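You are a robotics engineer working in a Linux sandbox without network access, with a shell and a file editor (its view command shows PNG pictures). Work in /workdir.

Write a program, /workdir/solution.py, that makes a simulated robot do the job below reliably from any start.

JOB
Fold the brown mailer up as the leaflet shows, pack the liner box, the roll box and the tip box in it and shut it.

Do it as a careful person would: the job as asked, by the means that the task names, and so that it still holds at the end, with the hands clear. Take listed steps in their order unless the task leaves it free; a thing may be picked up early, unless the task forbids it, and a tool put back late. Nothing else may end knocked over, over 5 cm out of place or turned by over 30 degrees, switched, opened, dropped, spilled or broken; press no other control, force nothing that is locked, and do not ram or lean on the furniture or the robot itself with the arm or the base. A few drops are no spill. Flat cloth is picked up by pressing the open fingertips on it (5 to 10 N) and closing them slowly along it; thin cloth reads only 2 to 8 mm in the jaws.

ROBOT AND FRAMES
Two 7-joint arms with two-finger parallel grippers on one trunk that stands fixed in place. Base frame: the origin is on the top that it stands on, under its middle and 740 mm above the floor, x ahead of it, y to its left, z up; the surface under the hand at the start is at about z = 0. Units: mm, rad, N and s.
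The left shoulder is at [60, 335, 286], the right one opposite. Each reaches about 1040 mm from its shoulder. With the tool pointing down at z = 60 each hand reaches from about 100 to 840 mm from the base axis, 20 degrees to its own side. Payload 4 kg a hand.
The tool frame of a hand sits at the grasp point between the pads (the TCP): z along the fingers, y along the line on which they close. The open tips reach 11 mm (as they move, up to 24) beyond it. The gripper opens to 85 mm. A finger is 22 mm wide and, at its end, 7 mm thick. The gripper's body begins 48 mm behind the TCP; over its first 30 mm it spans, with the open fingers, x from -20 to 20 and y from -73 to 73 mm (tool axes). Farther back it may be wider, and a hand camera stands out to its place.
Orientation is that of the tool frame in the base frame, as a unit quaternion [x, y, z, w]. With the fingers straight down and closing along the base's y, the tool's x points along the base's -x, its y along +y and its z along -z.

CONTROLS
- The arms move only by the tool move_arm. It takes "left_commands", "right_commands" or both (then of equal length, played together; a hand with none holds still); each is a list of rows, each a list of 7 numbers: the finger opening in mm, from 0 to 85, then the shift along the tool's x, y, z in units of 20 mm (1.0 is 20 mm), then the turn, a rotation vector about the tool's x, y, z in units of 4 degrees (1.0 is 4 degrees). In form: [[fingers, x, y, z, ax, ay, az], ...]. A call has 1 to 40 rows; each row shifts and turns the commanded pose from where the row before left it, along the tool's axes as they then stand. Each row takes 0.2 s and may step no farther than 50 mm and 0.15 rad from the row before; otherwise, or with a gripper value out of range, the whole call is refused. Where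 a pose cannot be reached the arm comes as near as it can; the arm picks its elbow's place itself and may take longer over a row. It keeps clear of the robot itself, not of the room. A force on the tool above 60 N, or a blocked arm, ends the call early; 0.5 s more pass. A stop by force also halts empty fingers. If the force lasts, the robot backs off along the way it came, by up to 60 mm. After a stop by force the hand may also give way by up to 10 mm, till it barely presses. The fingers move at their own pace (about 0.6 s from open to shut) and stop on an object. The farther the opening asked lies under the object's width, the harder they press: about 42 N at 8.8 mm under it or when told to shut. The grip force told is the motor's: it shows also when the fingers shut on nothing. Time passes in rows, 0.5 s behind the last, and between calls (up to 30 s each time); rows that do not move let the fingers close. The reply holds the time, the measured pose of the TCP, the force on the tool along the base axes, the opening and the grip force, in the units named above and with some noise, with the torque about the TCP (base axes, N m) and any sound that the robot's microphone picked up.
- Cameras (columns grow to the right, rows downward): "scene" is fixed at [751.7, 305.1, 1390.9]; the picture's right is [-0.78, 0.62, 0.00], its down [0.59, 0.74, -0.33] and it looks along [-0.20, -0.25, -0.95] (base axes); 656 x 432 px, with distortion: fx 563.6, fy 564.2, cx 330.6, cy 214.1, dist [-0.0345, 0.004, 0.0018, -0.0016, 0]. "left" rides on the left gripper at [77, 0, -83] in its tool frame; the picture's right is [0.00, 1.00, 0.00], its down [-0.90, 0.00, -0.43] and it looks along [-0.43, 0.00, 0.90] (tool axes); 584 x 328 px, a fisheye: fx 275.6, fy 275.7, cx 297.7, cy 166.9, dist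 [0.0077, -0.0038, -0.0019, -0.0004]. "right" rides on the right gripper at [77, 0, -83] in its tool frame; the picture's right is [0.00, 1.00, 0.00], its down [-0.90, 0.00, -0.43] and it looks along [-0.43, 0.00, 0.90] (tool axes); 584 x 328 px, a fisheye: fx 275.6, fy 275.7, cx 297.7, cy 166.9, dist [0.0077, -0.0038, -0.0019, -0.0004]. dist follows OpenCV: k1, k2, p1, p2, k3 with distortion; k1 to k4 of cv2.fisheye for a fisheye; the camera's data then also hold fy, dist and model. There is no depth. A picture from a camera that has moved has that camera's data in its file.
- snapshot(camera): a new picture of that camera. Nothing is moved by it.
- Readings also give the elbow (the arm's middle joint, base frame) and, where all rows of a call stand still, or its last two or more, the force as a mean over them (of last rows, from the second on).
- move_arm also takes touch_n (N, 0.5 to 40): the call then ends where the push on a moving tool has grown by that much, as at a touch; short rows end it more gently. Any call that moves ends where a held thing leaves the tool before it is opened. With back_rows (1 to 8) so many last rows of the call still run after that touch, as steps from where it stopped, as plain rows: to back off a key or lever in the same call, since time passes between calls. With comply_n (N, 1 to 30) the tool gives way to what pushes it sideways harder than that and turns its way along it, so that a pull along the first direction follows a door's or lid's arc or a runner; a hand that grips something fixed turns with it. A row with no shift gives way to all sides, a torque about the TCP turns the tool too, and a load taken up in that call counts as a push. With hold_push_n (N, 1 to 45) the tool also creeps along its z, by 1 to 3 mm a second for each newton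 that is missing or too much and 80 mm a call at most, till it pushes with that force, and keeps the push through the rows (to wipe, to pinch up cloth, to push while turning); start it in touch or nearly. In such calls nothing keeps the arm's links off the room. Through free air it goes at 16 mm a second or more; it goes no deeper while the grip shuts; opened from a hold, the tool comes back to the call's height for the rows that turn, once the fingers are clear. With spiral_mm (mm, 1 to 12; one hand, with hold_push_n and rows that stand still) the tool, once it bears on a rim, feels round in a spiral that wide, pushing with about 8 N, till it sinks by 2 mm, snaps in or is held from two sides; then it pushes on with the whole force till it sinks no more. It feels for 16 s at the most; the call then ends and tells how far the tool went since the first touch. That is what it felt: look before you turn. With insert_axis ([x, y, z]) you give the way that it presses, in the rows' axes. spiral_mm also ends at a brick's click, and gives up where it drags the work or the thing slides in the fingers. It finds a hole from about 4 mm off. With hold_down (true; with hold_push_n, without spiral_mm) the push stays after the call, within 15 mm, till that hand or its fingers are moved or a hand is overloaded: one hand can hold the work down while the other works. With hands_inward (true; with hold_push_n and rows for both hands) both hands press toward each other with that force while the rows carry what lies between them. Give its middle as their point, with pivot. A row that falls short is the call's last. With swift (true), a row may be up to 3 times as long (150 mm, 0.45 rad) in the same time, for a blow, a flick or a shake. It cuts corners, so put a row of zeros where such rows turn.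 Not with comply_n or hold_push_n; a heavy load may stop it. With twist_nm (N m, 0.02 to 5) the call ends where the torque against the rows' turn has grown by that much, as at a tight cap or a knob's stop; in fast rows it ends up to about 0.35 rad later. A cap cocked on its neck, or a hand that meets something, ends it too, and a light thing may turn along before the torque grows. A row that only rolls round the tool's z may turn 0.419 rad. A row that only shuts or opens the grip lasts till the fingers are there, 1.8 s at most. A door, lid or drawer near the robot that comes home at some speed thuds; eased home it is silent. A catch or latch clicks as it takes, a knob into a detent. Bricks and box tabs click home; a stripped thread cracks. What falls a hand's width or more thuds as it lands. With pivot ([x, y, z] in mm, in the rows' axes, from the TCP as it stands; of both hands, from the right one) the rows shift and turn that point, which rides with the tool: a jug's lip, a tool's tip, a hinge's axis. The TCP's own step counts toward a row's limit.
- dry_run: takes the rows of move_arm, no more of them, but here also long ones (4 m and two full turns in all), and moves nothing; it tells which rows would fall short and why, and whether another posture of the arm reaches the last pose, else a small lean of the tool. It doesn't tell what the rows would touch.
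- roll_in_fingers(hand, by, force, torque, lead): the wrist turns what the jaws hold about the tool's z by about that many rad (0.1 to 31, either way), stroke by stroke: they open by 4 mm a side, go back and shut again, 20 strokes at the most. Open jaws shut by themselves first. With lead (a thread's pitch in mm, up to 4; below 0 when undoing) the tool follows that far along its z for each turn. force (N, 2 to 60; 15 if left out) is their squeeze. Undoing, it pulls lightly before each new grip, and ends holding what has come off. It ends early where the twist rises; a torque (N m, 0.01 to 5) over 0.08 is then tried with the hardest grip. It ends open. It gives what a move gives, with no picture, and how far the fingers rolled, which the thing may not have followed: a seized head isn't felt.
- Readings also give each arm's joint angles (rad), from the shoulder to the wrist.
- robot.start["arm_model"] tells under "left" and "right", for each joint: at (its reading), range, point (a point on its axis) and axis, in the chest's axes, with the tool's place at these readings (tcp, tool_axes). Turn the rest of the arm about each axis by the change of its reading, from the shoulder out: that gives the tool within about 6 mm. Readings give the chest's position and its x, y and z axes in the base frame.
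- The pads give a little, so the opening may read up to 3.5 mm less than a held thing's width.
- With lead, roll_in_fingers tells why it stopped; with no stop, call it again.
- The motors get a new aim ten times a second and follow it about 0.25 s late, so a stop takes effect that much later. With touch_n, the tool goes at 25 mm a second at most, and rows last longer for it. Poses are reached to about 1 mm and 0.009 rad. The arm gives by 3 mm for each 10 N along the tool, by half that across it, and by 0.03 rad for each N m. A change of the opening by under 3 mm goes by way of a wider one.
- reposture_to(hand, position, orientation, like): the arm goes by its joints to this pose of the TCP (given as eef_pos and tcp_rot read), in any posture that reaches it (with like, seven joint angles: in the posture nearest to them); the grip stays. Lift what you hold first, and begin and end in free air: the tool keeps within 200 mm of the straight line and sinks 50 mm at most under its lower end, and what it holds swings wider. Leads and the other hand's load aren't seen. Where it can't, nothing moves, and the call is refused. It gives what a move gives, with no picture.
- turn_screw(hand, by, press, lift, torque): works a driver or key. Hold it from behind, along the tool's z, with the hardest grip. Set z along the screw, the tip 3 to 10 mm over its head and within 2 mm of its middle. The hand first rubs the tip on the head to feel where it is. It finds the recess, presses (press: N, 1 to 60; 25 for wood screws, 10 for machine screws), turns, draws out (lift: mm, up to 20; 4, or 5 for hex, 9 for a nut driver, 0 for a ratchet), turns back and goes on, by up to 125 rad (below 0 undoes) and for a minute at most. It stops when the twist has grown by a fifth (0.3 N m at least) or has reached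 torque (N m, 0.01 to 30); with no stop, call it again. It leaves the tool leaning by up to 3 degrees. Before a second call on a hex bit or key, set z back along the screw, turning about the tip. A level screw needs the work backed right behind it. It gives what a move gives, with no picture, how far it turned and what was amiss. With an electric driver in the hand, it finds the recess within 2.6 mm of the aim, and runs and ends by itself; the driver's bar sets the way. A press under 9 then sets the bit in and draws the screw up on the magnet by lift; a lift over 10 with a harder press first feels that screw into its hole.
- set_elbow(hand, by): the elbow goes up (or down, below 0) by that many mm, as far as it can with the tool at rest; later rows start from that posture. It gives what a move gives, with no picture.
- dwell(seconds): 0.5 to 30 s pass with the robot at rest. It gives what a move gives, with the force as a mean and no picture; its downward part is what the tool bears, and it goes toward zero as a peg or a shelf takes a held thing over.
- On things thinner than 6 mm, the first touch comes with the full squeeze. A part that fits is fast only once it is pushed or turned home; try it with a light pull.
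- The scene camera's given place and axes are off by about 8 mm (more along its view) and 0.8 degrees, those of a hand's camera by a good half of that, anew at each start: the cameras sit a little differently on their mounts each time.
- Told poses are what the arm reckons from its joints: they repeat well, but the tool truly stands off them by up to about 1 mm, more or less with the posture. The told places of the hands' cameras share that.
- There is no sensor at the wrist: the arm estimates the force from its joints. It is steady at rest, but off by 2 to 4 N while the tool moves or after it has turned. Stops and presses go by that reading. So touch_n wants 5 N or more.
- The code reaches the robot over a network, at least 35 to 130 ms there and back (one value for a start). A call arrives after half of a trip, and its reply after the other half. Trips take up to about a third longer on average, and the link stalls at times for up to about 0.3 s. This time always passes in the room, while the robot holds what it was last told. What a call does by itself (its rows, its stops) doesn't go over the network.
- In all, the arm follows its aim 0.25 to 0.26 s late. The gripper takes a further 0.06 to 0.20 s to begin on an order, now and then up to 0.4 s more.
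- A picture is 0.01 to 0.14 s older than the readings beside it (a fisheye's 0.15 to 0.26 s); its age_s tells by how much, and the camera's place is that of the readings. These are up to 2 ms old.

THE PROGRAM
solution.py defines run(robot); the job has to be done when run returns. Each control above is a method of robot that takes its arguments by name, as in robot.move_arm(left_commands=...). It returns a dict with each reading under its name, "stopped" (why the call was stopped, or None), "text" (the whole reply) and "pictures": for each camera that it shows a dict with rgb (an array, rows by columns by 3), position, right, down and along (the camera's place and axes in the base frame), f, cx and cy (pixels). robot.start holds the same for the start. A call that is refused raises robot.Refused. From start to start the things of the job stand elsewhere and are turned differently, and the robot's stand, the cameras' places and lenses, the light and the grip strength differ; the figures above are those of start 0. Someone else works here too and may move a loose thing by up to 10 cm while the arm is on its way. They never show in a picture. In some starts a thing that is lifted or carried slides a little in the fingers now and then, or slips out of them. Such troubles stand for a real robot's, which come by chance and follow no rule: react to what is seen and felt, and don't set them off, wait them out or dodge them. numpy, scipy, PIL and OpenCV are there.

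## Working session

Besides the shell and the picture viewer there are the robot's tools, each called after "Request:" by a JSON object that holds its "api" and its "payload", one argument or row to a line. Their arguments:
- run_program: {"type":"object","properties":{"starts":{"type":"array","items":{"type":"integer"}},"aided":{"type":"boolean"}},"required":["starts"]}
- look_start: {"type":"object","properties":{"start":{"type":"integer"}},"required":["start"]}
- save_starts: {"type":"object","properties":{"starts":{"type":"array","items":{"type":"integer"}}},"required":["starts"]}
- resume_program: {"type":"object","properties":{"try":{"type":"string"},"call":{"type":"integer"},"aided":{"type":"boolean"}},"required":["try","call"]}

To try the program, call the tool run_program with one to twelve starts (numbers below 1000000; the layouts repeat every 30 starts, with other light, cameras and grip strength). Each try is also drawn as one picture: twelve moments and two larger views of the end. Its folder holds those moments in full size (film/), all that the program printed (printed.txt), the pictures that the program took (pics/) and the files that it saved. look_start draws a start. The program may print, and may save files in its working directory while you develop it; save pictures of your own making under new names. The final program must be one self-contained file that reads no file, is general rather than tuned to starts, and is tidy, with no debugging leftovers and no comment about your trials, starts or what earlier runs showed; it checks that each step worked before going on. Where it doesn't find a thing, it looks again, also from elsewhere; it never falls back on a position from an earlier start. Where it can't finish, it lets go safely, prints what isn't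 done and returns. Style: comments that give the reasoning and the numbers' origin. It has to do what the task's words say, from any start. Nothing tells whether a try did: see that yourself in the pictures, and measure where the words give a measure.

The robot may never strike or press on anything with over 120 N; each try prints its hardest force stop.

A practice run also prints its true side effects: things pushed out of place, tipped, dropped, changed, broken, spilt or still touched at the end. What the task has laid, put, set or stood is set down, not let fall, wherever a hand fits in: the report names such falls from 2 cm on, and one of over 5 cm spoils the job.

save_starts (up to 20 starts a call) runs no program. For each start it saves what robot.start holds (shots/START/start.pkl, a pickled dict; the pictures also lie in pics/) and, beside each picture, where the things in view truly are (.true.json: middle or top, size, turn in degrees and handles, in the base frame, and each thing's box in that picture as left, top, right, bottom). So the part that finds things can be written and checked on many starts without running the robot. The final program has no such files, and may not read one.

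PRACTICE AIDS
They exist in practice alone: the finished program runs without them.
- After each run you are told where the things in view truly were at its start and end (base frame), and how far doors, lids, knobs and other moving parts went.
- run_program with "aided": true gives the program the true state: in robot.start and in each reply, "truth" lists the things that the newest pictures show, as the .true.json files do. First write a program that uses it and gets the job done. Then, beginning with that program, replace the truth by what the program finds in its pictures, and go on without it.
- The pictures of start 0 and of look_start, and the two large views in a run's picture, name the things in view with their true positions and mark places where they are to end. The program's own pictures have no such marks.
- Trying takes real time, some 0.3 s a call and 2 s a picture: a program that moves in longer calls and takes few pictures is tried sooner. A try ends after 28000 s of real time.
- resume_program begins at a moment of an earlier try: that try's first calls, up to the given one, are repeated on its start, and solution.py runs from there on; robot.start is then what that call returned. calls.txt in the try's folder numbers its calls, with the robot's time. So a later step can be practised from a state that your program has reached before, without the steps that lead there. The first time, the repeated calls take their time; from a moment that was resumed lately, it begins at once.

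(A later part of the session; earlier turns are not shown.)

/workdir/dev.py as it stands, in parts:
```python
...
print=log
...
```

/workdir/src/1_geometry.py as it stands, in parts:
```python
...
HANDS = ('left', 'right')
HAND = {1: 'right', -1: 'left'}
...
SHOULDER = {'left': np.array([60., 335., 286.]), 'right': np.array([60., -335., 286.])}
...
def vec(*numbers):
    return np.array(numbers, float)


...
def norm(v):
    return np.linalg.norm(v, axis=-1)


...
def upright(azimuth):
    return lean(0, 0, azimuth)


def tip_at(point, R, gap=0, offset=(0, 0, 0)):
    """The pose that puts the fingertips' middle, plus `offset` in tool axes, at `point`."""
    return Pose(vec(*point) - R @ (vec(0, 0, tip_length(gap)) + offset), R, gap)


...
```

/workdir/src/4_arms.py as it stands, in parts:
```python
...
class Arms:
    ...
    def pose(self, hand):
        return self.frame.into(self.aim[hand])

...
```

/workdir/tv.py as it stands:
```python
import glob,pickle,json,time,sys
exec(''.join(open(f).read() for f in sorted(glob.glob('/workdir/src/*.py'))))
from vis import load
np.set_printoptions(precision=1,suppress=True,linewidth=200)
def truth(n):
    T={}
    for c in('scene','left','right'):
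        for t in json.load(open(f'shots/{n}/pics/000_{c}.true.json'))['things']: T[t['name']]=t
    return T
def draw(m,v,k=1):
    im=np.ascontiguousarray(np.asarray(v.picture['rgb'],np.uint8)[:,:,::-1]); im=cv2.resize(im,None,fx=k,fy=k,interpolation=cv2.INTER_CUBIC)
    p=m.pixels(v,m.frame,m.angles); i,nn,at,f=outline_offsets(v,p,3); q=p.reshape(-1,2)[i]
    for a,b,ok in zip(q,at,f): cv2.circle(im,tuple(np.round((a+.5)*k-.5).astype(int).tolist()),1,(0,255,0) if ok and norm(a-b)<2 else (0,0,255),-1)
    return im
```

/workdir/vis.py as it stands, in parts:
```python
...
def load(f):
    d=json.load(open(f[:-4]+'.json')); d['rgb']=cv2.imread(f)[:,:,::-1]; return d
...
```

Request:
{"api": "run_program", "payload": {
  "starts": [27,3,4,10],
  "aided": true
}}

```text
start 27: the program ran to its end; ended at 198 s after 79 calls; force stops 0; side effects: none; picture: runs/042_start27/film.png
truly, at the start (base frame, mm): brown mailer middle [315.0, -7.0, 2.0], turned -126.0 degrees; liner box middle [215.0, 253.0, 8.0], turned -14.0 degrees; brown mailer inside top [318.0, -10.0, 3.0], turned -126.0 degrees; roll box middle [52.0, 146.0, 8.0], turned 5.0 degrees; tip box middle [642.0, -301.0, 8.0], turned 150.0 degrees; brown mailer tuck flap middle [539.0, -169.0, 2.0], turned to -0.0 degrees (shut 90.0, open 0.0); brown mailer right lid wing middle [400.0, -209.0, 2.0], turned to 0.0 degrees (shut 90.0, open 0.0); brown mailer lid middle [467.0, -117.0, 2.0], turned to -0.0 degrees (shut 90.0, open 0.0); brown mailer left inner wall middle [438.0, 164.0, 2.0], turned to -0.0 degrees (shut 90.0, open 0.0); brown mailer left wall top middle [416.0, 133.0, 2.0], turned to -0.0 degrees (shut 90.0, open 0.0); brown mailer left outer wall middle [393.0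, 101.0, 2.0], turned to -0.0 degrees (shut 90.0, open 0.0); brown mailer left front ear middle [310.0, 146.0, 2.0], turned to -0.0 degrees (shut 90.0, open 0.0); brown mailer left back ear middle [461.0, 37.0, 2.0], turned to 0.0 degrees (shut 90.0, open 0.0); brown mailer right back ear middle [319.0, -160.0, 2.0], turned to 0.0 degrees (shut 90.0, open 0.0); brown mailer back wall middle [391.0, -63.0, 2.0], turned to -0.0 degrees (shut 90.0, open 0.0); brown mailer left lid wing middle [533.0, -25.0, 2.0], turned to 0.0 degrees (shut 90.0, open 0.0)
truly, at the end (base frame, mm): brown mailer middle [331.0, 12.0, 2.0], turned -90.0 degrees; liner box middle [195.0, 240.0, 8.0], turned -45.0 degrees; brown mailer inside top [335.0, 12.0, 3.0], turned -90.0 degrees; roll box middle [52.0, 146.0, 8.0], turned 5.0 degrees; tip box middle [642.0, -301.0, 8.0], turned 150.0 degrees; brown mailer lid middle [440.0, 12.0, 114.0], turned to -32.5 degrees (shut 90.0, open 0.0); brown mailer right lid wing middle [440.0, -101.0, 114.0], turned to 1.2 degrees (shut 90.0, open 0.0); brown mailer tuck flap middle [500.0, 12.0, 180.0], turned to -0.3 degrees (shut 90.0, open 0.0); brown mailer front wall middle [271.0, 12.0, 37.0], turned to 89.3 degrees (shut 90.0, open 0.0); brown mailer right front ear middle [261.0, -107.0, 36.0], turned to -22.4 degrees (shut 90.0, open 0.0); brown mailer back wall middle [396.0, 12.0, 37.0], turned to 80.2 degrees (shut 90.0, open 0.0); brown mailer right back ear middle [402.0, -108.0, 34.0], turned to -15.2 degrees (shut 90.0, open 0.0); brown mailer left lid wing middle [441.0, 126.0, 114.0], turned to 0.1 degrees (shut 90.0, open 0.0); brown mailer right outer wall middle [330.0, -122.0, 2.0], turned to 0.1 degrees (shut 90.0, open 0.0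); brown mailer left front ear middle [261.0, 132.0, 36.0], turned to -22.4 degrees (shut 90.0, open 0.0); brown mailer right wall top middle [330.0, -161.0, 2.0], turned to -0.1 degrees (shut 90.0, open 0.0)
truly, parts that move: brown mailer tuck flap turns from 90 (shut) to 0 (open) degrees: -0 at the start, -0.3 to 1.3 on the way, -0.3 at the end; brown mailer right lid wing turns from 90 (shut) to 0 (open) degrees: 0 at the start, 0 to 10.1 on the way, 1.2 at the end; brown mailer lid turns from 90 (shut) to 0 (open) degrees: -0 at the start, -64.6 to 46.1 on the way, -32.5 at the end; brown mailer left inner wall turns from 90 (shut) to 0 (open) degrees: -0 at the start, -0 to -0 on the way, -0 at the end; brown mailer left wall top turns from 90 (shut) to 0 (open) degrees: -0 at the start, -0 to -0 on the way, -0 at the end; brown mailer left outer wall turns from 90 (shut) to 0 (open) degrees: -0 at the start, -0 to 0.4 on the way, 0 at the end; brown mailer left front ear turns from 90 (shut) to 0 (open) degrees: -0 at the start, -43.9 to 0.1 on the way, -22.4 at the end; brown mailer left back ear turns from 90 (shut) to 0 (open) degrees: 0 at the start, 0 to 0.3 on the way, 0.3 at the end

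start 3: the program ran to its end; ended at 146 s after 69 calls; force stops 0; side effects: none; picture: runs/042_start3/film.png
truly, at the start (base frame, mm): brown mailer middle [354.0, -222.0, 2.0], turned 89.0 degrees; liner box middle [233.0, 77.0, 8.0], turned -12.0 degrees; brown mailer inside top [350.0, -222.0, 3.0], turned 89.0 degrees; roll box middle [379.0, 158.0, 8.0], turned -86.0 degrees; tip box middle [261.0, -588.0, 8.0], turned 21.0 degrees; brown mailer right wall top middle [356.0, -49.0, 2.0], turned to 0.0 degrees (shut 90.0, open 0.0); brown mailer right inner wall middle [356.0, -11.0, 2.0], turned to 0.0 degrees (shut 90.0, open 0.0); brown mailer right outer wall middle [355.0, -88.0, 2.0], turned to -0.0 degrees (shut 90.0, open 0.0); brown mailer left inner wall middle [352.0, -433.0, 2.0], turned to 0.0 degrees (shut 90.0, open 0.0); brown mailer right front ear middle [448.0, -102.0, 2.0], turned to -0.0 degrees (shut 90.0, open 0.0); brown mailer left wall top middle [352.0, -395.0, 2.0], turned to 0.0 degrees (shut 90.0, open 0.0); brown mailer right back ear middle [262.0, -100.0, 2.0], turned to 0.0 degrees (shut 90.0, open 0.0); brown mailer left outer wall middle [353.0, -356.0, 2.0], turned to -0.0 degrees (shut 90.0, open 0.0); brown mailer left front ear middle [446.0, -344.0, 2.0], turned to -0.0 degrees (shut 90.0, open 0.0); brown mailer left back ear middle [260.0, -342.0, 2.0], turned to 0.0 degrees (shut 90.0, open 0.0); brown mailer front wall middle [448.0, -223.0, 2.0], turned to -0.0 degrees (shut 90.0, open 0.0)
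truly, at the end (base frame, mm): brown mailer middle [336.0, 1.0, 6.0], turned -90.0 degrees; liner box middle [106.0, 147.0, 8.0], turned 60.0 degrees; brown mailer inside top [340.0, 1.0, 7.0], turned -90.0 degrees; roll box middle [176.0, 243.0, 8.0], turned -135.0 degrees; tip box middle [261.0, -588.0, 8.0], turned 21.0 degrees; brown mailer back wall middle [431.0, 1.0, 2.0], turned to -0.8 degrees (shut 90.0, open 0.0); brown mailer right back ear middle [430.0, -120.0, 3.0], turned to 1.0 degrees (shut 90.0, open 0.0); brown mailer right outer wall middle [337.0, -133.0, 6.0], turned to 0.1 degrees (shut 90.0, open 0.0); brown mailer front wall middle [242.0, 0.0, 12.0], turned to 4.8 degrees (shut 90.0, open 0.0); brown mailer right wall top middle [337.0, -172.0, 6.0], turned to 0.3 degrees (shut 90.0, open 0.0); brown mailer right front ear middle [244.0, -121.0, 11.0], turned to -0.3 degrees (shut 90.0, open 0.0); brown mailer lid middle [523.0, 2.0, -2.0], turned to -0.3 degrees (shut 90.0, open 0.0); brown mailer left back ear middle [429.0, 123.0, 2.0], turned to -0.0 degrees (shut 90.0, open 0.0); brown mailer left outer wall middle [335.0, 135.0, 5.0], turned to -1.6 degrees (shut 90.0, open 0.0); brown mailer right lid wing middle [524.0, -112.0, -2.0], turned to 1.0 degrees (shut 90.0, open 0.0); brown mailer right inner wall middle [337.0, -210.0, 6.0], turned to 0.2 degrees (shut 90.0, open 0.0)
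truly, parts that move: brown mailer right wall top turns from 90 (shut) to 0 (open) degrees: 0 at the start, 0 to 0.3 on the way, 0.3 at the end; brown mailer right inner wall turns from 90 (shut) to 0 (open) degrees: 0 at the start, 0 to 0.2 on the way, 0.2 at the end; brown mailer right outer wall turns from 90 (shut) to 0 (open) degrees: -0 at the start, -3.2 to 0.4 on the way, 0.1 at the end; brown mailer left inner wall turns from 90 (shut) to 0 (open) degrees: 0 at the start, 0 to 0.9 on the way, 0.9 at the end; brown mailer right front ear turns from 90 (shut) to 0 (open) degrees: -0 at the start, -0.5 to 0.1 on the way, -0.3 at the end; brown mailer left wall top turns from 90 (shut) to 0 (open) degrees: 0 at the start, 0 to 0.6 on the way, 0.6 at the end; brown mailer right back ear turns from 90 (shut) to 0 (open) degrees: 0 at the start, 0 to 1.3 on the way, 1 at the end; brown mailer left outer wall turns from 90 (shut) to 0 (open) degrees: -0 at the start, -3.1 to -0 on the way, -1.6 at the end

start 4: the program ran to its end; ended at 151 s after 58 calls; force stops 0; side effects: none; picture: runs/042_start4/film.png
truly, at the start (base frame, mm): brown mailer middle [393.0, -9.0, 2.0], turned 168.0 degrees; liner box middle [49.0, 141.0, 8.0], turned 178.0 degrees; brown mailer inside top [392.0, -13.0, 3.0], turned 168.0 degrees; roll box middle [219.0, 239.0, 8.0], turned 96.0 degrees; tip box middle [663.0, -253.0, 8.0], turned 125.0 degrees; brown mailer left lid wing middle [464.0, -216.0, 2.0], turned to 0.0 degrees (shut 90.0, open 0.0); brown mailer lid middle [353.0, -192.0, 2.0], turned to -0.0 degrees (shut 90.0, open 0.0); brown mailer left back ear middle [492.0, -126.0, 2.0], turned to 0.0 degrees (shut 90.0, open 0.0); brown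 mailer back wall middle [373.0, -102.0, 2.0], turned to -0.0 degrees (shut 90.0, open 0.0); brown mailer front wall middle [413.0, 83.0, 2.0], turned to 0.0 degrees (shut 90.0, open 0.0); brown mailer right front ear middle [294.0, 108.0, 2.0], turned to -0.0 degrees (shut 90.0, open 0.0); brown mailer tuck flap middle [334.0, -279.0, 2.0], turned to -0.0 degrees (shut 90.0, open 0.0); brown mailer left outer wall middle [524.0, -38.0, 2.0], turned to -0.0 degrees (shut 90.0, open 0.0); brown mailer right lid wing middle [242.0, -168.0, 2.0], turned to 0.0 degrees (shut 90.0, open 0.0); brown mailer left wall top middle [562.0, -46.0, 2.0], turned to 0.0 degrees (shut 90.0, open 0.0); brown mailer left front ear middle [531.0, 56.0, 2.0], turned to -0.0 degrees (shut 90.0, open 0.0)
truly, at the end (base frame, mm): brown mailer middle [332.0, 4.0, 2.0], turned -88.0 degrees; liner box middle [49.0, 141.0, 8.0], turned 178.0 degrees; brown mailer inside top [336.0, 4.0, 3.0], turned -88.0 degrees; roll box middle [219.0, 239.0, 8.0], turned 96.0 degrees; tip box middle [663.0, -253.0, 8.0], turned 125.0 degrees; brown mailer lid middle [442.0, 8.0, 114.0], turned to -32.0 degrees (shut 90.0, open 0.0); brown mailer right lid wing middle [446.0, -106.0, 114.0], turned to 1.1 degrees (shut 90.0, open 0.0); brown mailer front wall middle [272.0, 1.0, 37.0], turned to 88.5 degrees (shut 90.0, open 0.0); brown mailer right front ear middle [267.0, -119.0, 35.0], turned to -19.9 degrees (shut 90.0, open 0.0); brown mailer back wall middle [397.0, 6.0, 37.0], turned to 79.7 degrees (shut 90.0, open 0.0); brown mailer tuck flap middle [502.0, 10.0, 180.0], turned to -0.4 degrees (shut 90.0, open 0.0); brown mailer right back ear middle [407.0, -114.0, 34.0], turned to -13.1 degrees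 (shut 90.0, open 0.0); brown mailer left lid wing middle [438.0, 121.0, 114.0], turned to 0.1 degrees (shut 90.0, open 0.0); brown mailer right outer wall middle [337.0, -130.0, 2.0], turned to 0.1 degrees (shut 90.0, open 0.0); brown mailer left front ear middle [259.0, 121.0, 35.0], turned to -20.0 degrees (shut 90.0, open 0.0); brown mailer right wall top middle [338.0, -169.0, 2.0], turned to -0.0 degrees (shut 90.0, open 0.0)
truly, parts that move: brown mailer left lid wing turns from 90 (shut) to 0 (open) degrees: 0 at the start, 0 to 0.1 on the way, 0.1 at the end; brown mailer lid turns from 90 (shut) to 0 (open) degrees: -0 at the start, -63.5 to 46.8 on the way, -32 at the end; brown mailer left back ear turns from 90 (shut) to 0 (open) degrees: 0 at the start, 0 to 0.3 on the way, 0.3 at the end; brown mailer back wall turns from 90 (shut) to 0 (open) degrees: -0 at the start, -0 to 147.2 on the way, 79.7 at the end; brown mailer front wall turns from 90 (shut) to 0 (open) degrees: 0 at the start, 0 to 150 on the way, 88.5 at the end; brown mailer right front ear turns from 90 (shut) to 0 (open) degrees: -0 at the start, -40.2 to 0.3 on the way, -19.9 at the end; brown mailer tuck flap turns from 90 (shut) to 0 (open) degrees: -0 at the start, -0.4 to 1.2 on the way, -0.4 at the end; brown mailer left outer wall turns from 90 (shut) to 0 (open) degrees: -0 at the start, -0 to 0.3 on the way, 0.1 at the end

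start 10: the program ran to its end; ended at 35 s after 16 calls; force stops 1, the hardest at 60 N; side effects: none; picture: runs/042_start10/film.png
truly, at the start (base frame, mm): brown mailer middle [465.0, -42.0, 2.0], turned 44.0 degrees; liner box middle [71.0, 118.0, 8.0], turned 22.0 degrees; brown mailer inside top [462.0, -39.0, 3.0], turned 44.0 degrees; roll box middle [192.0, 316.0, 8.0], turned 73.0 degrees; tip box middle [633.0, -209.0, 8.0], turned -43.0 degrees; brown mailer left front ear middle [441.0, -193.0, 2.0], turned to -0.0 degrees (shut 90.0, open 0.0); brown mailer right lid wing middle [417.0, 172.0, 2.0], turned to 0.0 degrees (shut 90.0, open 0.0); brown mailer front wall middle [530.0, -110.0, 2.0], turned to 0.0 degrees (shut 90.0, open 0.0); brown mailer right back ear middle [488.0, 109.0, 2.0], turned to 0.0 degrees (shut 90.0, open 0.0); brown mailer left outer wall middle [368.0, -135.0, 2.0], turned to -0.0 degrees (shut 90.0, open 0.0); brown mailer left wall top middle [340.0, -161.0, 2.0], turned to 0.0 degrees (shut 90.0, open 0.0); brown mailer left inner wall middle [312.0, -188.0, 2.0], turned to 0.0 degrees (shut 90.0, open 0.0); leaflet middle [484.0, -512.0, 133.0], turned 143.0 degrees; brown mailer right inner wall middle [617.0, 104.0, 2.0], turned to -0.0 degrees (shut 90.0, open 0.0); brown mailer right wall top middle [589.0, 78.0, 2.0], turned to -0.0 degrees (shut 90.0, open 0.0); brown mailer right outer wall middle [561.0, 51.0, 2.0], turned to -0.0 degrees (shut 90.0, open 0.0)
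truly, at the end (base frame, mm): brown mailer middle [395.0, -54.0, 2.0], turned 1.0 degrees; liner box middle [71.0, 118.0, 8.0], turned 22.0 degrees; brown mailer inside top [395.0, -50.0, 3.0], turned 1.0 degrees; roll box middle [192.0, 316.0, 8.0], turned 73.0 degrees; tip box middle [633.0, -209.0, 8.0], turned -43.0 degrees; brown mailer lid middle [393.0, 133.0, 2.0], turned to 0.0 degrees (shut 90.0, open 0.0); brown mailer left back ear middle [273.0, 37.0, 2.0], turned to 0.1 degrees (shut 90.0, open 0.0); brown mailer left lid wing middle [279.0, 132.0, 2.0], turned to 0.0 degrees (shut 90.0, open 0.0); brown mailer tuck flap middle [392.0, 222.0, 2.0], turned to 0.0 degrees (shut 90.0, open 0.0); brown mailer back wall middle [394.0, 40.0, 2.0], turned to -0.0 degrees (shut 90.0, open 0.0); brown mailer left outer wall middle [261.0, -56.0, 2.0], turned to 0.0 degrees (shut 90.0, open 0.0); brown mailer left wall top middle [223.0, -57.0, 2.0], turned to 0.0 degrees (shut 90.0, open 0.0); brown mailer left inner wall middle [184.0, -57.0, 2.0], turned to 0.0 degrees (shut 90.0, open 0.0); brown mailer right lid wing middle [506.0, 135.0, 2.0], turned to 0.0 degrees (shut 90.0, open 0.0); brown mailer right back ear middle [515.0, 40.0, 2.0], turned to 0.0 degrees (shut 90.0, open 0.0); brown mailer left front ear middle [275.0, -149.0, 2.0], turned to 0.1 degrees (shut 90.0, open 0.0)
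truly, parts that move: brown mailer left front ear turns from 90 (shut) to 0 (open) degrees: -0 at the start, -0 to 0.1 on the way, 0.1 at the end; brown mailer right lid wing turns from 90 (shut) to 0 (open) degrees: 0 at the start, 0 to 0 on the way, 0 at the end; brown mailer front wall turns from 90 (shut) to 0 (open) degrees: 0 at the start, 0 to 0 on the way, 0 at the end; brown mailer right back ear turns from 90 (shut) to 0 (open) degrees: 0 at the start, 0 to 0 on the way, 0 at the end; brown mailer left outer wall turns from 90 (shut) to 0 (open) degrees: -0 at the start, -0 to -0 on the way, 0 at the end; brown mailer left wall top turns from 90 (shut) to 0 (open) degrees: 0 at the start, 0 to 0 on the way, 0 at the end; brown mailer left inner wall turns from 90 (shut) to 0 (open) degrees: 0 at the start, 0 to 0 on the way, 0 at the end; brown mailer right inner wall turns from 90 (shut) to 0 (open) degrees: -0 at the start, -0 to -0 on the way, 0 at the end
```

```bash
cd /workdir; ./lg 042_start10; ./lg 042_start27 | sed -n '/=== 1/,$p'; ./lg 042_start3 | tail -22;  ./lg 042_start4 | tail -14
```

```text
##### 042_start10
=== 0 turn the blank after call 0 wall 0
#1 L[484 247 306] F[-2 0 -2] R[489 -235 305] F[-3 -2 4] unwind | 
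#2 L[240 140 290] F[-2 2 -3] R[240 -140 290] F[-4 -2 5] look_from | 
#5 L[480 139 289] F[-3 1 -2] R[480 -140 289] F[-3 -2 4] look_from | 
#8 L[330 140 290] F[1 2 -1] R[330 -140 289] F[-1 -1 0] look_from | 
FIT 0.97 at [464.6 -41.1] 43.6 true-est M[-0 -1 y0] 
#11 L[474 154 10] F[-1 2 0] R[268 -41 9] F[-3 -2 4] slide_blank | M[-0 -1 y0] 
#12 L[461 142 -1] F[-3 4 3] R[281 -30 0] F[-6 -6 11] slide_blank | M[-0 -1 y0] 
#13 L[513 80 0] F[0 4 4] R[263 84 0] F[-8 -6 11] slide_blank | M[-59 38 y-43] 
#14 L[522 80 40] F[1 0 -2] R[255 85 39] F[-3 -3 4] slide_blank | M[9 -2 y2] 
#15 L[358 134 287] F[1 1 0] R[262 47 292] F[-4 -1 6] look_from | M[9 -2 y2] TEXT stopped in row 14 (left hand): the force on the tool passed its limit at 60 N (the readings are from after the stop); the commanded pose is now the measured one
ABORT Trouble('stopped in row 14 (left hand): the force on the tool passed its limit at 60 N (the readings are from after the stop); the commanded pose is now the measured one') 
=== 1 raise the front wall after call 44 wall 186
#45 L[-31 -150 6] F[1 0 -3] R[-9 11 12] F[-2 2 -4] fold_front | M[-1 -1 y0] 
#46 R[-8 11 6] F[8 -2 39] fold_front | M[-1 -1 y0] 
#47 L[-31 -150 0] F[1 0 1] feel_edge | M[-1 -1 y0] 
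#48 L[-31 -150 0] F[1 0 0] feel_edge | M[-1 -1 y0] 
#49 L[-31 -142 0] F[-1 -1 0] feel_edge | M[-1 -1 y0] 
#50 L[-32 -138 0] F[-2 -12 2] fold_front | M[-3 3 y0] 
#51 L[-30 -105 54] F[-2 -5 0] fold_front | M[-3 3 y0] FW 59 
#52 L[-30 -155 9] F[0 0 -1] fold_front | M[-3 3 y0] FW 26 
#53 L[-30 -20 28] F[-3 -8 14] fold_front | M[-3 3 y0] FW 148 LFE -29 RFE -29 
#54 dwell | M[-3 3 y0] FW 151 LFE -44 RFE -44 
#55 L[-30 -120 85] F[0 0 -2] fold_front | M[-3 3 y0] FW 90 LFE -22 RFE -22 
#56 R[-10 13 6] F[-2 5 5] fold_front | M[-3 1 y0] 
#57 R[-9 31 58] F[-1 3 -3] fold_front | M[-3 1 y0] 
#58 L[325 139 290] F[-1 3 2] R[324 -141 287] F[0 4 -6] look_from | M[-3 1 y0] 
FIT 0.96 at [333.7 10.5] -92.4 true-est M[-1 -1 y0] FW 88/90 RFE -21/-22 LFE -20/-22
=== 2 raise the back wall after call 60 wall 282
#61 L[46 -20 10] F[-2 2 3] R[109 250 4] F[1 1 1] fold_back | M[-1 -1 y0] 
#62 L[46 -19 5] F[-11 -5 39] fold_back | M[-1 -1 y0] 
#63 R[109 249 0] F[0 0 0] feel_edge | M[-0 -1 y0] 
#64 R[109 249 0] F[0 0 0] feel_edge | M[-0 -1 y0] 
#65 R[107 242 0] F[1 -1 0] feel_edge | M[-0 -1 y0] 
#66 R[107 242 1] F[2 10 -1] fold_back | M[-0 -1 y0] 
#67 R[107 214 71] F[3 8 2] fold_back | M[-0 -1 y0] RLW 10 lid 42 
#68 R[106 258 32] F[0 0 -1] fold_back | M[-0 -1 y0] RLW 1 lid 12 
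#69 R[106 162 115] F[-1 5 -2] fold_back | M[-0 -1 y0] RLW 5 BW 25 lid 46 
#70 R[51 160 111] F[2 3 0] fold_back | M[-2 -3 y2] lid 42 RLW 1 BW 28 
#71 R[46 96 43] F[0 6 -3] fold_back | M[-1 -3 y2] BW 60 lid 27 
#72 R[47 23 27] F[6 10 22] fold_back | M[-1 -3 y2] BW 146 RBE -22 lid -61 
#73 dwell | M[-1 -3 y2] BW 148 RBE -32 lid -65 
#74 R[215 225 108] F[0 1 -1] fold_back | M[-1 -3 y2] BW 81 RBE -15 lid -32 
#75 L[46 -20 6] F[-3 0 3] fold_back | M[-1 -3 y2] 
#76 L[312 -35 220] F[0 3 2] R[549 -213 228] F[0 -1 -2] look_from | M[-1 -3 y2] TEXT right hand out of reach, approached as far as the arm can: row 6 (row 6: joint 6 at its end (1 is at the shoulder); short by 19.0 mm and 0.0 rad)
ABORT Trouble('a pose was out of reach') 
 DRY right hand would fall short: row 2, 3, 4, 5, 6 (row 2: joint 1 at its end (1 is at the shoulder); short by 153.0 mm and 0.07 rad; another posture of the arm reaches the last pose)
 DRY right hand would fall short: row 4, 5, 6, 7, 8, 9, 10, 11 (row 4: joint 1 at its end (1 is at the shoulder); short by 25.0 mm and 0.262 rad; another posture of the arm reaches the last pose)
#45 L[212 69 7] F[-2 0 2] R[531 -147 11] F[1 -1 1] slide_blank | M[-0 0 y0 t1] 
#46 L[221 57 0] F[-6 4 13] R[520 -133 -1] F[2 -2 1] slide_blank | M[-0 0 y0 t1] 
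#47 L[400 161 0] F[-9 0 14] R[266 -164 0] F[2 -4 3] slide_blank | M[-39 31 y-79 t1] ROW 0 
#48 L[410 167 38] F[0 0 -1] R[259 -171 40] F[1 0 -1] slide_blank | M[-7 9 y0 t2] LOW -2 
#49 L[324 139 288] F[-1 0 -1] R[325 -143 290] F[1 -2 1] look_from | M[-7 9 y0 t2] 
FIT 0.76 at [344.1 5.8] -89.6 true-est M[-1 -0 y-0 t2] 
#52 L[477 148 8] F[0 0 -1] R[479 -138 10] F[0 1 0] slide_blank | M[-1 -0 y-0 t2] 
#53 L[477 130 -4] F[0 -1 1] R[480 -119 -1] F[-2 -2 0] slide_blank | M[-1 -0 y-0 t2] 
#54 L[469 123 -4] F[-1 0 -1] R[470 -126 -2] F[0 -1 -1] slide_blank | M[5 -8 y-0 t2] 
#55 L[469 133 38] F[-2 -1 0] R[470 -136 40] F[-1 0 0] slide_blank | M[-1 1 y0 t2] 
#56 L[324 139 288] F[-1 0 -2] R[324 -144 290] F[2 -1 1] look_from | M[-1 1 y0 t2] 
FIT 0.77 at [336.2 -0.2] -89.5 true-est M[-1 -0 y-0 t2] 
=== 1 raise the front wall after call 58 wall 246
#59 L[-102 -59 222] F[0 -1 0] R[18 8 131] F[2 0 1] fold_front | M[-1 -0 y-0 t2] TEXT right hand out of reach, approached as far as the arm can: row 13 (row 13: joint 1 at its end (1 is at the shoulder); short by 5.0 mm and 0.035 rad)
Front wall: a pose was out of reach
#60 L[-102 -59 292] F[0 0 -3] recover | M[-1 -0 y-0 t2] 
#61 R[21 24 154] F[0 0 -1] recover | M[-1 -0 y-0 t2] TEXT right hand out of reach, approached as far as the arm can: row 3 (row 3: joint 1 at its end (1 is at the shoulder); short by 14.0 mm and 0.0 rad)
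While letting go: a pose was out of reach
#62 L[276 101 291] F[0 -1 0] R[363 -22 189] F[-1 -1 -2] look_from | M[-1 -0 y-0 t2] TEXT right hand out of reach, approached as far as the arm can: row 2 (row 2: joint 1 at its end (1 is at the shoulder); short by 35.0 mm and 0.017 rad)
ABORT Trouble('a pose was out of reach') 
#45 R[110 250 0] F[0 0 -1] feel_edge | M[-1 -0 y-0] 
#46 R[108 243 1] F[1 1 0] feel_edge | M[-1 -0 y-0] 
#47 R[107 243 2] F[2 10 -1] fold_back | M[-1 -0 y-0] 
#48 R[108 215 71] F[2 9 3] fold_back | M[-1 -0 y-0] RLW 10 lid 42 
#49 R[106 259 32] F[2 0 1] fold_back | M[-1 -0 y-0] RLW 1 lid 12 
#50 R[106 162 115] F[3 2 1] fold_back | M[-1 -0 y-0] RLW 5 BW 25 lid 47 
#51 R[52 162 111] F[2 1 0] fold_back | M[-3 -2 y3] RLW 1 lid 43 BW 28 
#52 R[47 96 43] F[2 3 -1] fold_back | M[-2 -3 y3] BW 60 lid 26 
#53 R[49 23 28] F[8 9 22] fold_back | M[-2 -3 y3] BW 145 RBE -21 lid -60 
#54 dwell | M[-2 -3 y3] BW 147 RBE -28 lid -64 
#55 R[215 225 108] F[1 -1 1] fold_back | M[-2 -3 y3] BW 80 RBE -13 lid -32 
#56 L[44 -19 6] F[3 1 4] fold_back | M[-2 -3 y3] 
#57 L[315 -43 184] F[0 -5 1] R[557 -218 207] F[-1 -2 1] look_from | M[-3 -3 y3] TEXT right hand out of reach, approached as far as the arm can: row 5 (row 5: joint 6 at its end (1 is at the shoulder); short by 16.0 mm and 0.0 rad)
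ABORT Trouble('a pose was out of reach') 
```

```bash
cd /workdir; python - <<'E'
import pickle,numpy as np
S=pickle.load(open('shots/3/start.pkl','rb'))
for h in('left','right'):
    print(h); m=S['arm_model'][h]
    for k,v in m.items(): print(' ',k,v)
for n in range(30):
    S=pickle.load(open(f'shots/{n}/start.pkl','rb')); print(n,S['left_joint angles'],S['right_joint angles'],S['right_elbow'])
try:
    s=pickle.load(open('runs/042_start3/states.pkl','rb')); print(type(s),len(s))
except Exception as e: print(repr(e))
E
./lg 042_start3 | sed -n 1,45p | cut -c1-150
```

```text
left
  at [0.91228, 0.40753, 0.09338, 1.23639, -0.03683, 1.49924, 2.31762]
  range [[-3.05433, 3.05433], [-2.19911, 2.19911], [-3.05433, 3.05433], [0.03491, 2.53073], [-3.05433, 3.05433], [-2.04204, 2.04204], [-3.05433, 3.05433]]
  point [[60.0, 330.0, -128.3], [64.3, 333.3, 0.0], [120.3, 271.3, 193.2], [166.6, 201.0, 386.1], [303.2, 44.1, 371.0], [374.9, -33.5, 363.4], [374.8, -33.6, 196.0]]
  axis [[0.0, 0.0, -1.0], [0.7909, 0.6119, 0.0], [0.2425, -0.3134, 0.9181], [0.7351, 0.677, 0.037], [0.6777, -0.7319, -0.0714], [0.7338, 0.6794, 0.0003], [0.0003, 0.0002, -1.0]]
  slides [False, False, False, False, False, False, False]
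  tcp [374.8, -33.6, 53.9]
  tool_axes [[-1.0, -0.0002, -0.0003], [-0.0002, 1.0, 0.0002], [0.0003, 0.0002, -1.0]]
right
  at [0.04276, 0.14015, 0.58783, 1.62124, -0.07906, 1.4029, -2.58832]
  range [[-3.05433, 3.05433], [-2.19911, 2.19911], [-3.05433, 3.05433], [0.03491, 2.53073], [-3.05433, 3.05433], [-2.04204, 2.04204], [-3.05433, 3.05433]]
  point [[60.0, -330.0, -128.3], [60.2, -335.4, 0.0], [89.9, -340.5, 208.4], [122.5, -333.8, 416.2], [300.6, -436.4, 381.1], [389.6, -491.1, 363.5], [389.9, -491.0, 196.0]]
  axis [[0.0, 0.0, 1.0], [-0.0428, 0.9991, 0.0], [-0.1396, -0.006, -0.9902], [0.5129, 0.8549, -0.0775], [-0.8389, 0.5184, 0.166], [0.5257, 0.8507, 0.0003], [-0.0011, 0.0003, 1.0]]
  slides [False, False, False, False, False, False, False]
  tcp [390.0, -491.1, 54.0]
  tool_axes [[-1.0, 0.0003, -0.0011], [0.0003, 1.0, -0.0003], [0.0011, -0.0003, -1.0]]
0 [-0.01, 0.36, -0.668, 1.529, 0.227, 1.332, 2.461] [-0.63, 0.668, -1.405, 1.546, 0.661, 1.485, 2.346] [260.1, -489.1, 620.2]
1 [-0.005, 0.372, -0.684, 1.52, 0.239, 1.333, 2.442] [-0.182, 0.353, -0.805, 1.644, 0.264, 1.258, 2.468] [197.0, -363.0, 682.2]
2 [-0.747, 0.63, -1.306, 1.445, 0.606, 1.518, 2.606] [-0.084, 0.379, -0.724, 1.642, 0.264, 1.22, 2.443] [211.1, -350.0, 677.9]
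3 [0.913, 0.407, 0.094, 1.236, -0.037, 1.499, 2.318] [0.044, 0.14, 0.588, 1.621, -0.079, 1.403, -2.588] [122.9, -333.9, 702.1]
4 [-0.759, 0.374, -1.384, 1.716, 0.374, 1.368, 2.449] [-0.141, 0.272, -0.703, 1.531, 0.176, 1.403, 2.567] [167.1, -351.8, 692.1]
5 [-0.635, 0.469, -1.368, 1.74, 0.475, 1.328, 2.311] [-0.054, 0.372, -0.675, 1.66, 0.244, 1.196, 2.461] [208.0, -345.1, 679.0]
6 [0.321, 0.651, -0.435, 1.007, 0.258, 1.531, 2.456] [1.948, -0.552, 1.178, 1.801, 0.506, 1.573, 2.313] [147.9, -527.1, 647.0]
7 [-0.723, 0.586, -1.33, 1.637, 0.578, 1.382, 2.459] [-0.101, 0.323, -0.737, 1.501, 0.216, 1.403, 2.492] [187.8, -350.3, 686.0]
8 [0.536, 0.456, 0.967, 1.513, -0.379, 1.37, -2.684] [0.162, 0.408, -0.555, 1.44, 0.216, 1.353, 2.412] [222.9, -309.9, 673.1]
9 [0.513, 0.463, 0.747, 1.597, -0.33, 1.213, -2.843] [0.164, 0.424, -0.546, 1.504, 0.229, 1.281, 2.402] [228.9, -308.9, 671.2]
10 [-0.531, 0.593, -1.206, 1.536, 0.559, 1.4, 2.428] [-0.34, 0.469, -0.852, 1.517, 0.36, 1.319, 2.594] [232.9, -399.0, 663.0]
11 [-0.71, 0.564, -1.342, 1.56, 0.552, 1.457, 2.482] [-0.164, 0.335, -0.796, 1.567, 0.243, 1.342, 2.482] [191.1, -359.0, 684.9]
12 [0.576, 0.511, -0.126, 1.37, 0.065, 1.264, 2.436] [0.764, 0.424, 1.47, 1.791, -0.435, 1.328, -2.334] [196.9, -214.0, 667.1]
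13 [-0.106, 0.23, -0.599, 1.576, 0.133, 1.374, 2.634] [-0.616, 0.66, -1.388, 1.534, 0.649, 1.487, 2.354] [259.8, -485.1, 622.1]
14 [-0.415, 0.581, -1.103, 1.473, 0.522, 1.403, 2.435] [0.433, 0.211, -0.302, 1.52, 0.063, 1.419, 2.405] [140.1, -299.0, 698.0]
15 [0.438, 0.511, -0.29, 1.452, 0.15, 1.201, 2.393] [0.833, 0.351, 1.384, 1.593, -0.346, 1.485, -2.571] [168.9, -225.9, 678.9]
16 [-0.25, 0.508, -0.782, 1.534, 0.37, 1.253, 2.555] [-0.243, 0.349, -0.846, 1.691, 0.276, 1.225, 2.473] [194.1, -371.1, 683.0]
17 [-0.122, 0.368, -0.73, 1.703, 0.265, 1.171, 2.463] [-0.25, 0.356, -0.85, 1.716, 0.286, 1.199, 2.468] [196.0, -372.0, 682.0]
18 [0.574, 0.733, -0.113, 0.843, 0.075, 1.569, 2.484] [0.848, 0.471, 1.447, 1.747, -0.478, 1.358, -2.45] [198.1, -189.8, 658.0]
19 [0.913, 0.417, 0.145, 1.545, -0.063, 1.185, 2.386] [-0.157, 0.506, 0.553, 1.4, -0.267, 1.309, -2.417] [264.1, -369.0, 652.1]
20 [0.066, 0.391, -0.641, 1.459, 0.236, 1.368, 2.423] [-0.298, 0.492, -0.887, 1.417, 0.38, 1.408, 2.552] [244.0, -395.0, 659.0]
21 [0.134, 0.613, 0.709, 1.37, -0.4, 1.302, -2.552] [0.808, 0.414, 0.01, 1.576, -0.005, 1.152, 2.344] [179.8, -212.0, 671.0]
22 [-0.274, 0.194, -0.726, 1.592, 0.133, 1.407, 2.679] [0.169, 0.419, -0.541, 1.484, 0.222, 1.299, 2.41] [227.1, -308.1, 671.8]
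23 [-0.072, 0.588, -0.71, 1.438, 0.391, 1.26, 2.464] [-0.593, 0.681, -1.319, 1.616, 0.67, 1.377, 2.332] [270.1, -484.2, 616.9]
24 [0.002, 0.353, -0.674, 1.449, 0.218, 1.417, 2.463] [-0.372, 0.347, -0.967, 1.721, 0.302, 1.23, 2.471] [186.1, -388.0, 682.9]
25 [0.0, 0.225, -0.473, 1.585, 0.103, 1.358, 2.658] [-0.227, 0.356, -0.846, 1.67, 0.279, 1.243, 2.461] [197.0, -369.1, 682.0]
26 [0.436, 0.686, -0.321, 0.864, 0.201, 1.616, 2.464] [0.169, 0.454, 0.833, 1.408, -0.333, 1.424, -2.482] [246.9, -306.1, 662.0]
27 [-0.042, 0.333, -0.63, 1.635, 0.204, 1.241, 2.513] [-0.319, 0.524, -0.855, 1.576, 0.412, 1.232, 2.532] [253.9, -402.1, 653.0]
28 [-0.068, 0.344, -0.723, 1.508, 0.229, 1.377, 2.471] [-0.037, 0.337, -0.681, 1.504, 0.213, 1.375, 2.485] [194.8, -342.1, 683.9]
29 [0.454, 0.571, 0.836, 1.401, -0.424, 1.353, -2.747] [0.101, 0.384, -0.586, 1.473, 0.215, 1.349, 2.44] [214.1, -321.1, 676.9]
FileNotFoundError(2, 'No such file or directory')
##### 042_start3
=== 0 turn the blank after call 0 wall 0
#1 L[375 -34 316] F[-1 0 -2] R[390 -492 316] F[-3 2 -1] unwind | 
#2 L[240 141 290] F[-2 -1 -1] R[240 -140 290] F[-4 1 -2] look_from | 
#5 L[479 141 289] F[-1 -1 -2] R[480 -140 289] F[-4 1 -1] look_from | 
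#8 L[329 141 289] F[0 -2 0] R[330 -140 289] F[0 0 0] look_from | 
FIT 0.97 at [353.7 -223.7] 89.5 true-est M[2 -0 y-0] 
#11 L[144 651 329] F[0 0 -1] step_aside | M[2 -0 y-0] 
#12 R[380 157 114] F[-3 1 -1] g70 hover_over | M[2 -0 y-0] 
hover_over roll box ('right', np.float64(93.86674956434305)) [379.1 154.8] 94 err [0.1 -3.2] -0
#14 R[378 155 27] F[-2 1 0] g70 pick | M[2 -0 y-0] 
#15 R[378 154 9] F[-1 0 0] g70 pick | M[2 -0 y-0] 
#16 R[378 155 3] F[-2 0 0] g44 pick | M[2 -0 y-0] 
#17 R[378 155 34] F[0 -1 -4] g44 pick | M[2 -0 y-0] 
#18 R[175 241 41] F[-1 0 -4] g44 park | M[2 -0 y-0] 
#19 R[174 240 17] F[0 0 -2] g44 set_down | M[2 -0 y-0] 
#20 R[174 241 3] F[-2 0 -3] g44 set_down | M[2 -0 y-0] 
#21 R[174 241 6] F[-1 0 -1] g59 set_down | M[2 -0 y-0] 
#22 R[174 240 121] F[-1 0 -1] g59 park | M[2 -0 y-0] 
park roll box None [175. 240.] 45 err [-1. -3.] 0
#23 R[230 76 115] F[-2 0 0] g67 hover_over | M[2 -0 y-0] 
hover_over liner box ('right', np.float64(-11.971186023030349)) [230.2 76.7] -12 err [-2.8 -0.3] 0
#25 R[230 76 31] F[-3 0 0] g67 pick | M[2 -0 y-0] 
#26 R[230 76 13] F[1 -1 -1] g67 pick | M[2 -0 y-0] 
#27 R[230 76 8] F[1 0 -2] g40 pick | M[2 -0 y-0] 
#28 R[230 76 39] F[2 0 -3] g40 pick | M[2 -0 y-0] 
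#29 R[104 145 41] F[1 0 -3] g40 park | M[2 -0 y-0] 
#30 R[105 145 22] F[2 0 -1] g40 set_down | M[2 -0 y-0] 
#31 R[105 145 8] F[0 0 -1] g40 set_down | M[2 -0 y-0] 
#32 R[105 145 10] F[0 0 -2] g54 set_down | M[2 -0 y-0] 
#33 R[105 144 126] F[-1 0 -3] g54 park | M[2 -0 y-0] 
park liner box None [105. 145.] 60 err [-1. -2.] 0
#34 L[325 139 289] F[1 0 0] R[324 -141 290] F[2 -1 0] look_from | M[2 -0 y-0] 
FIT 0.97 at [355.2 -223.6] 89.6 true-est M[2 1 y-1] 
#37 L[275 -48 9] F[0 -2 0] R[434 -399 10] F[-1 -1 0] slide_blank | M[2 1 y-1] 
#38 L[287 -62 0] F[-3 -1 4] R[422 -387 0] F[-1 -3 4] slide_blank | M[1 1 y-1] 
#39 L[546 -28 -3] F[1 -3 0] R[199 -78 0] F[2 -4 6] slide_blank | M[186 -15 y-99 t1] LFE -7 ROW -3 LOW -3 
#40 L[555 -24 39] F[0 -2 -3] R[191 -81 40] F[-1 -1 -1] slide_blank | M[-5 11 y6 t1] 
#41 L[324 139 289] F[1 -1 0] R[324 -142 290] F[1 0 0] look_from | M[-5 11 y6 t1] FW 5 
#42 L[324 139 289] F[1 -1 0] R[324 -142 290] F[2 0 0] look_from | M[-5 11 y6 t1] 
FIT 0.79 at [371.4 -38.2] -9.2 true-est M[-0 0 y0 t1] 
 DRY right hand would fall short: row 2, 3, 4, 5, 6 (row 2: joint 1 at its end (1 is at the shoulder); short by 153.0 mm and 0.07 rad; another posture
 DRY right hand would fall short: row 4, 5, 6, 7, 8, 9, 10, 11 (row 4: joint 1 at its end (1 is at the shoulder); short by 25.0 mm and 0.262 rad; anot
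#45 L[212 69 7] F[-2 0 2] R[531 -147 11] F[1 -1 1] slide_blank | M[-0 0 y0 t1] 
#46 L[221 57 0] F[-6 4 13] R[520 -133 -1] F[2 -2 1] slide_blank | M[-0 0 y0 t1] 
```

View /workdir/runs/042_start3/film.png

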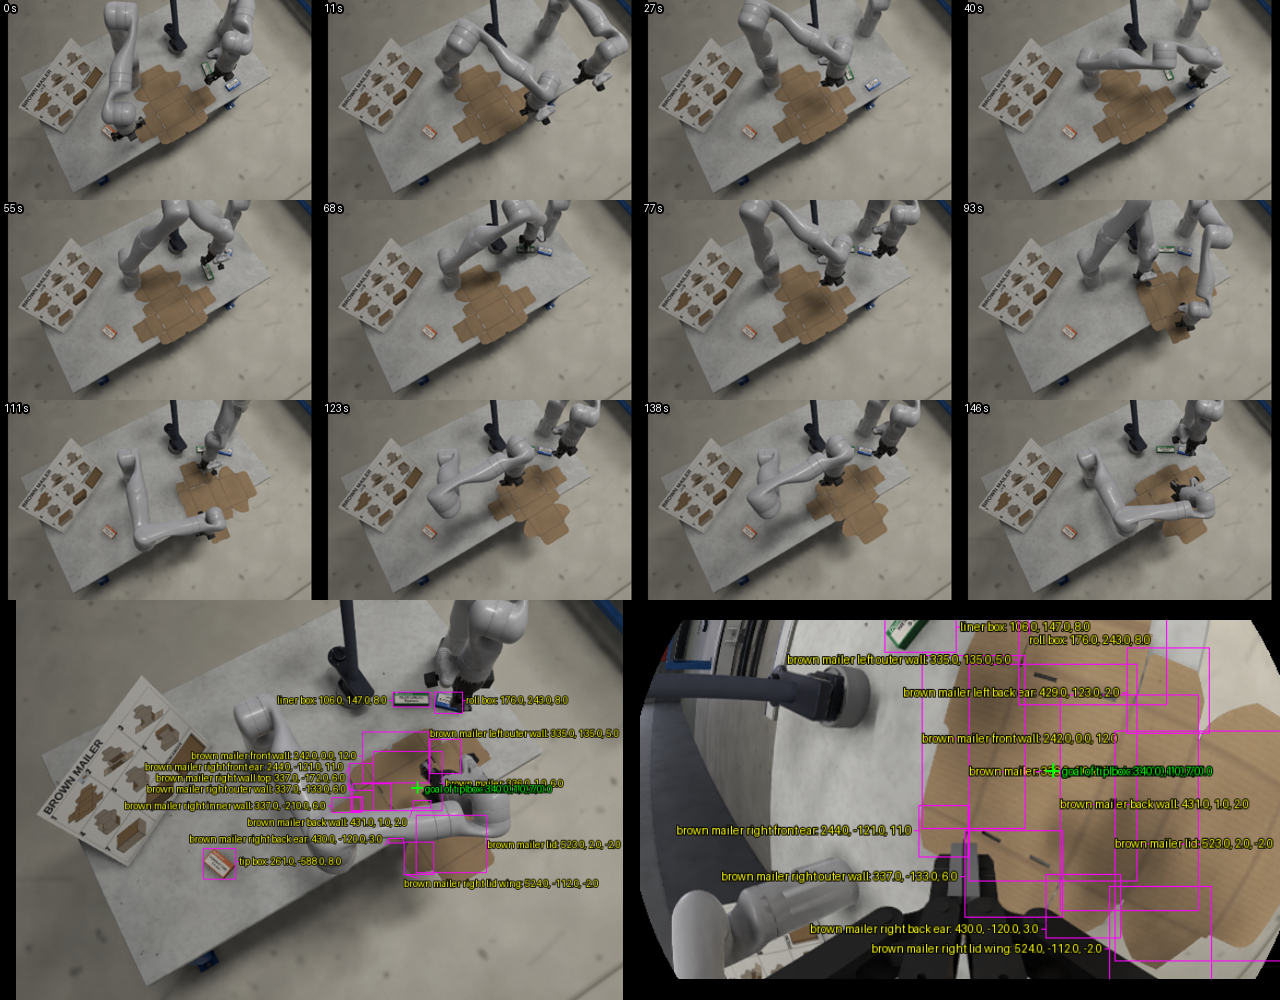

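```bash
cd /workdir; cat > ik.py <<'E'
exec(open('tv.py').read())
S=pickle.load(open('shots/3/start.pkl','rb'))
def fk(h,q):
    m=S['arm_model'][h]; R=np.eye(3); t=np.zeros(3); pts=[]
    for a,p,ax,x in zip(m['at'],m['point'],m['axis'],q):
        p=vec(*p); pts.append(R@p+t+(0,0,285.6)); Q=Rotation.from_rotvec(vec(*ax)/norm(vec(*ax))*(x-a)).as_matrix(); t=R@(p-Q@p)+t; R=R@Q
    return R@vec(*m['tcp'])+t+(0,0,285.6),R@np.array(m['tool_axes']).T,pts
def swivel(h,pts):
    w=pts[5]-SHOULDER[h]; w/=norm(w); e=pts[3]-SHOULDER[h]; e-=w*(e@w); up=vec(0,0,1)-w*w[2]; up/=norm(up)
    return np.degrees(np.arctan2(e@np.cross(w,up)*(1 if h=='right' else -1),e@up))
def ik(h,pose,sw,q0):
    def r(q):
        p,R,pts=fk(h,q); return [*(p-pose.p)/100,*Rotation.from_matrix(R.T@pose.R).as_rotvec(),(swivel(h,pts)-sw)/57]
    return least_squares(r,q0).x
if __name__=='__main__':
    np.set_printoptions(precision=2)
    for sw in(0,10,20,30):
        for s,h in HAND.items():
            q=ik(h,tip_at((325,-s*140,290),upright(180)),sw,[-.3,.25,-1,1.7,.2,1.3,2.2]); print(sw,h,q,fk(h,q)[2][3])
    for n in(27,0,4): 
        T=pickle.load(open(f'shots/{n}/start.pkl','rb')); print(n,[swivel(h,fk(h,T[h+'_joint angles'])[2]) for h in HANDS])
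E
python ik.py
```

```text
0 right [ 0.7   0.05  0.08  1.78 -0.    1.31  2.53] [  80.6  -319.86  705.83]
0 left [ 0.69  0.05  0.08  1.78 -0.    1.31  2.53] [ 80.51 319.93 705.78]
10 right [-0.33  0.15 -1.07  1.76  0.13  1.31  2.37] [ 111.18 -356.54  702.58]
10 left [-0.33  0.15 -1.07  1.76  0.14  1.31  2.37] [111.1  356.61 702.53]
20 right [-0.5   0.26 -1.37  1.75  0.26  1.34  2.22] [ 145.62 -388.52  693.62]
20 left [-0.5   0.26 -1.37  1.75  0.26  1.34  2.22] [145.53 388.6  693.58]
30 right [-0.53  0.38 -1.53  1.75  0.38  1.39  2.07] [ 182.86 -414.84  679.25]
30 left [-0.53  0.38 -1.53  1.75  0.38  1.39  2.07] [182.78 414.93 679.22]
27 [np.float64(13.991687852902013), np.float64(26.095180859917868)]
0 [np.float64(16.10182211984136), np.float64(48.12530860037001)]
4 [np.float64(28.26292676123966), np.float64(13.528553744825704)]
```

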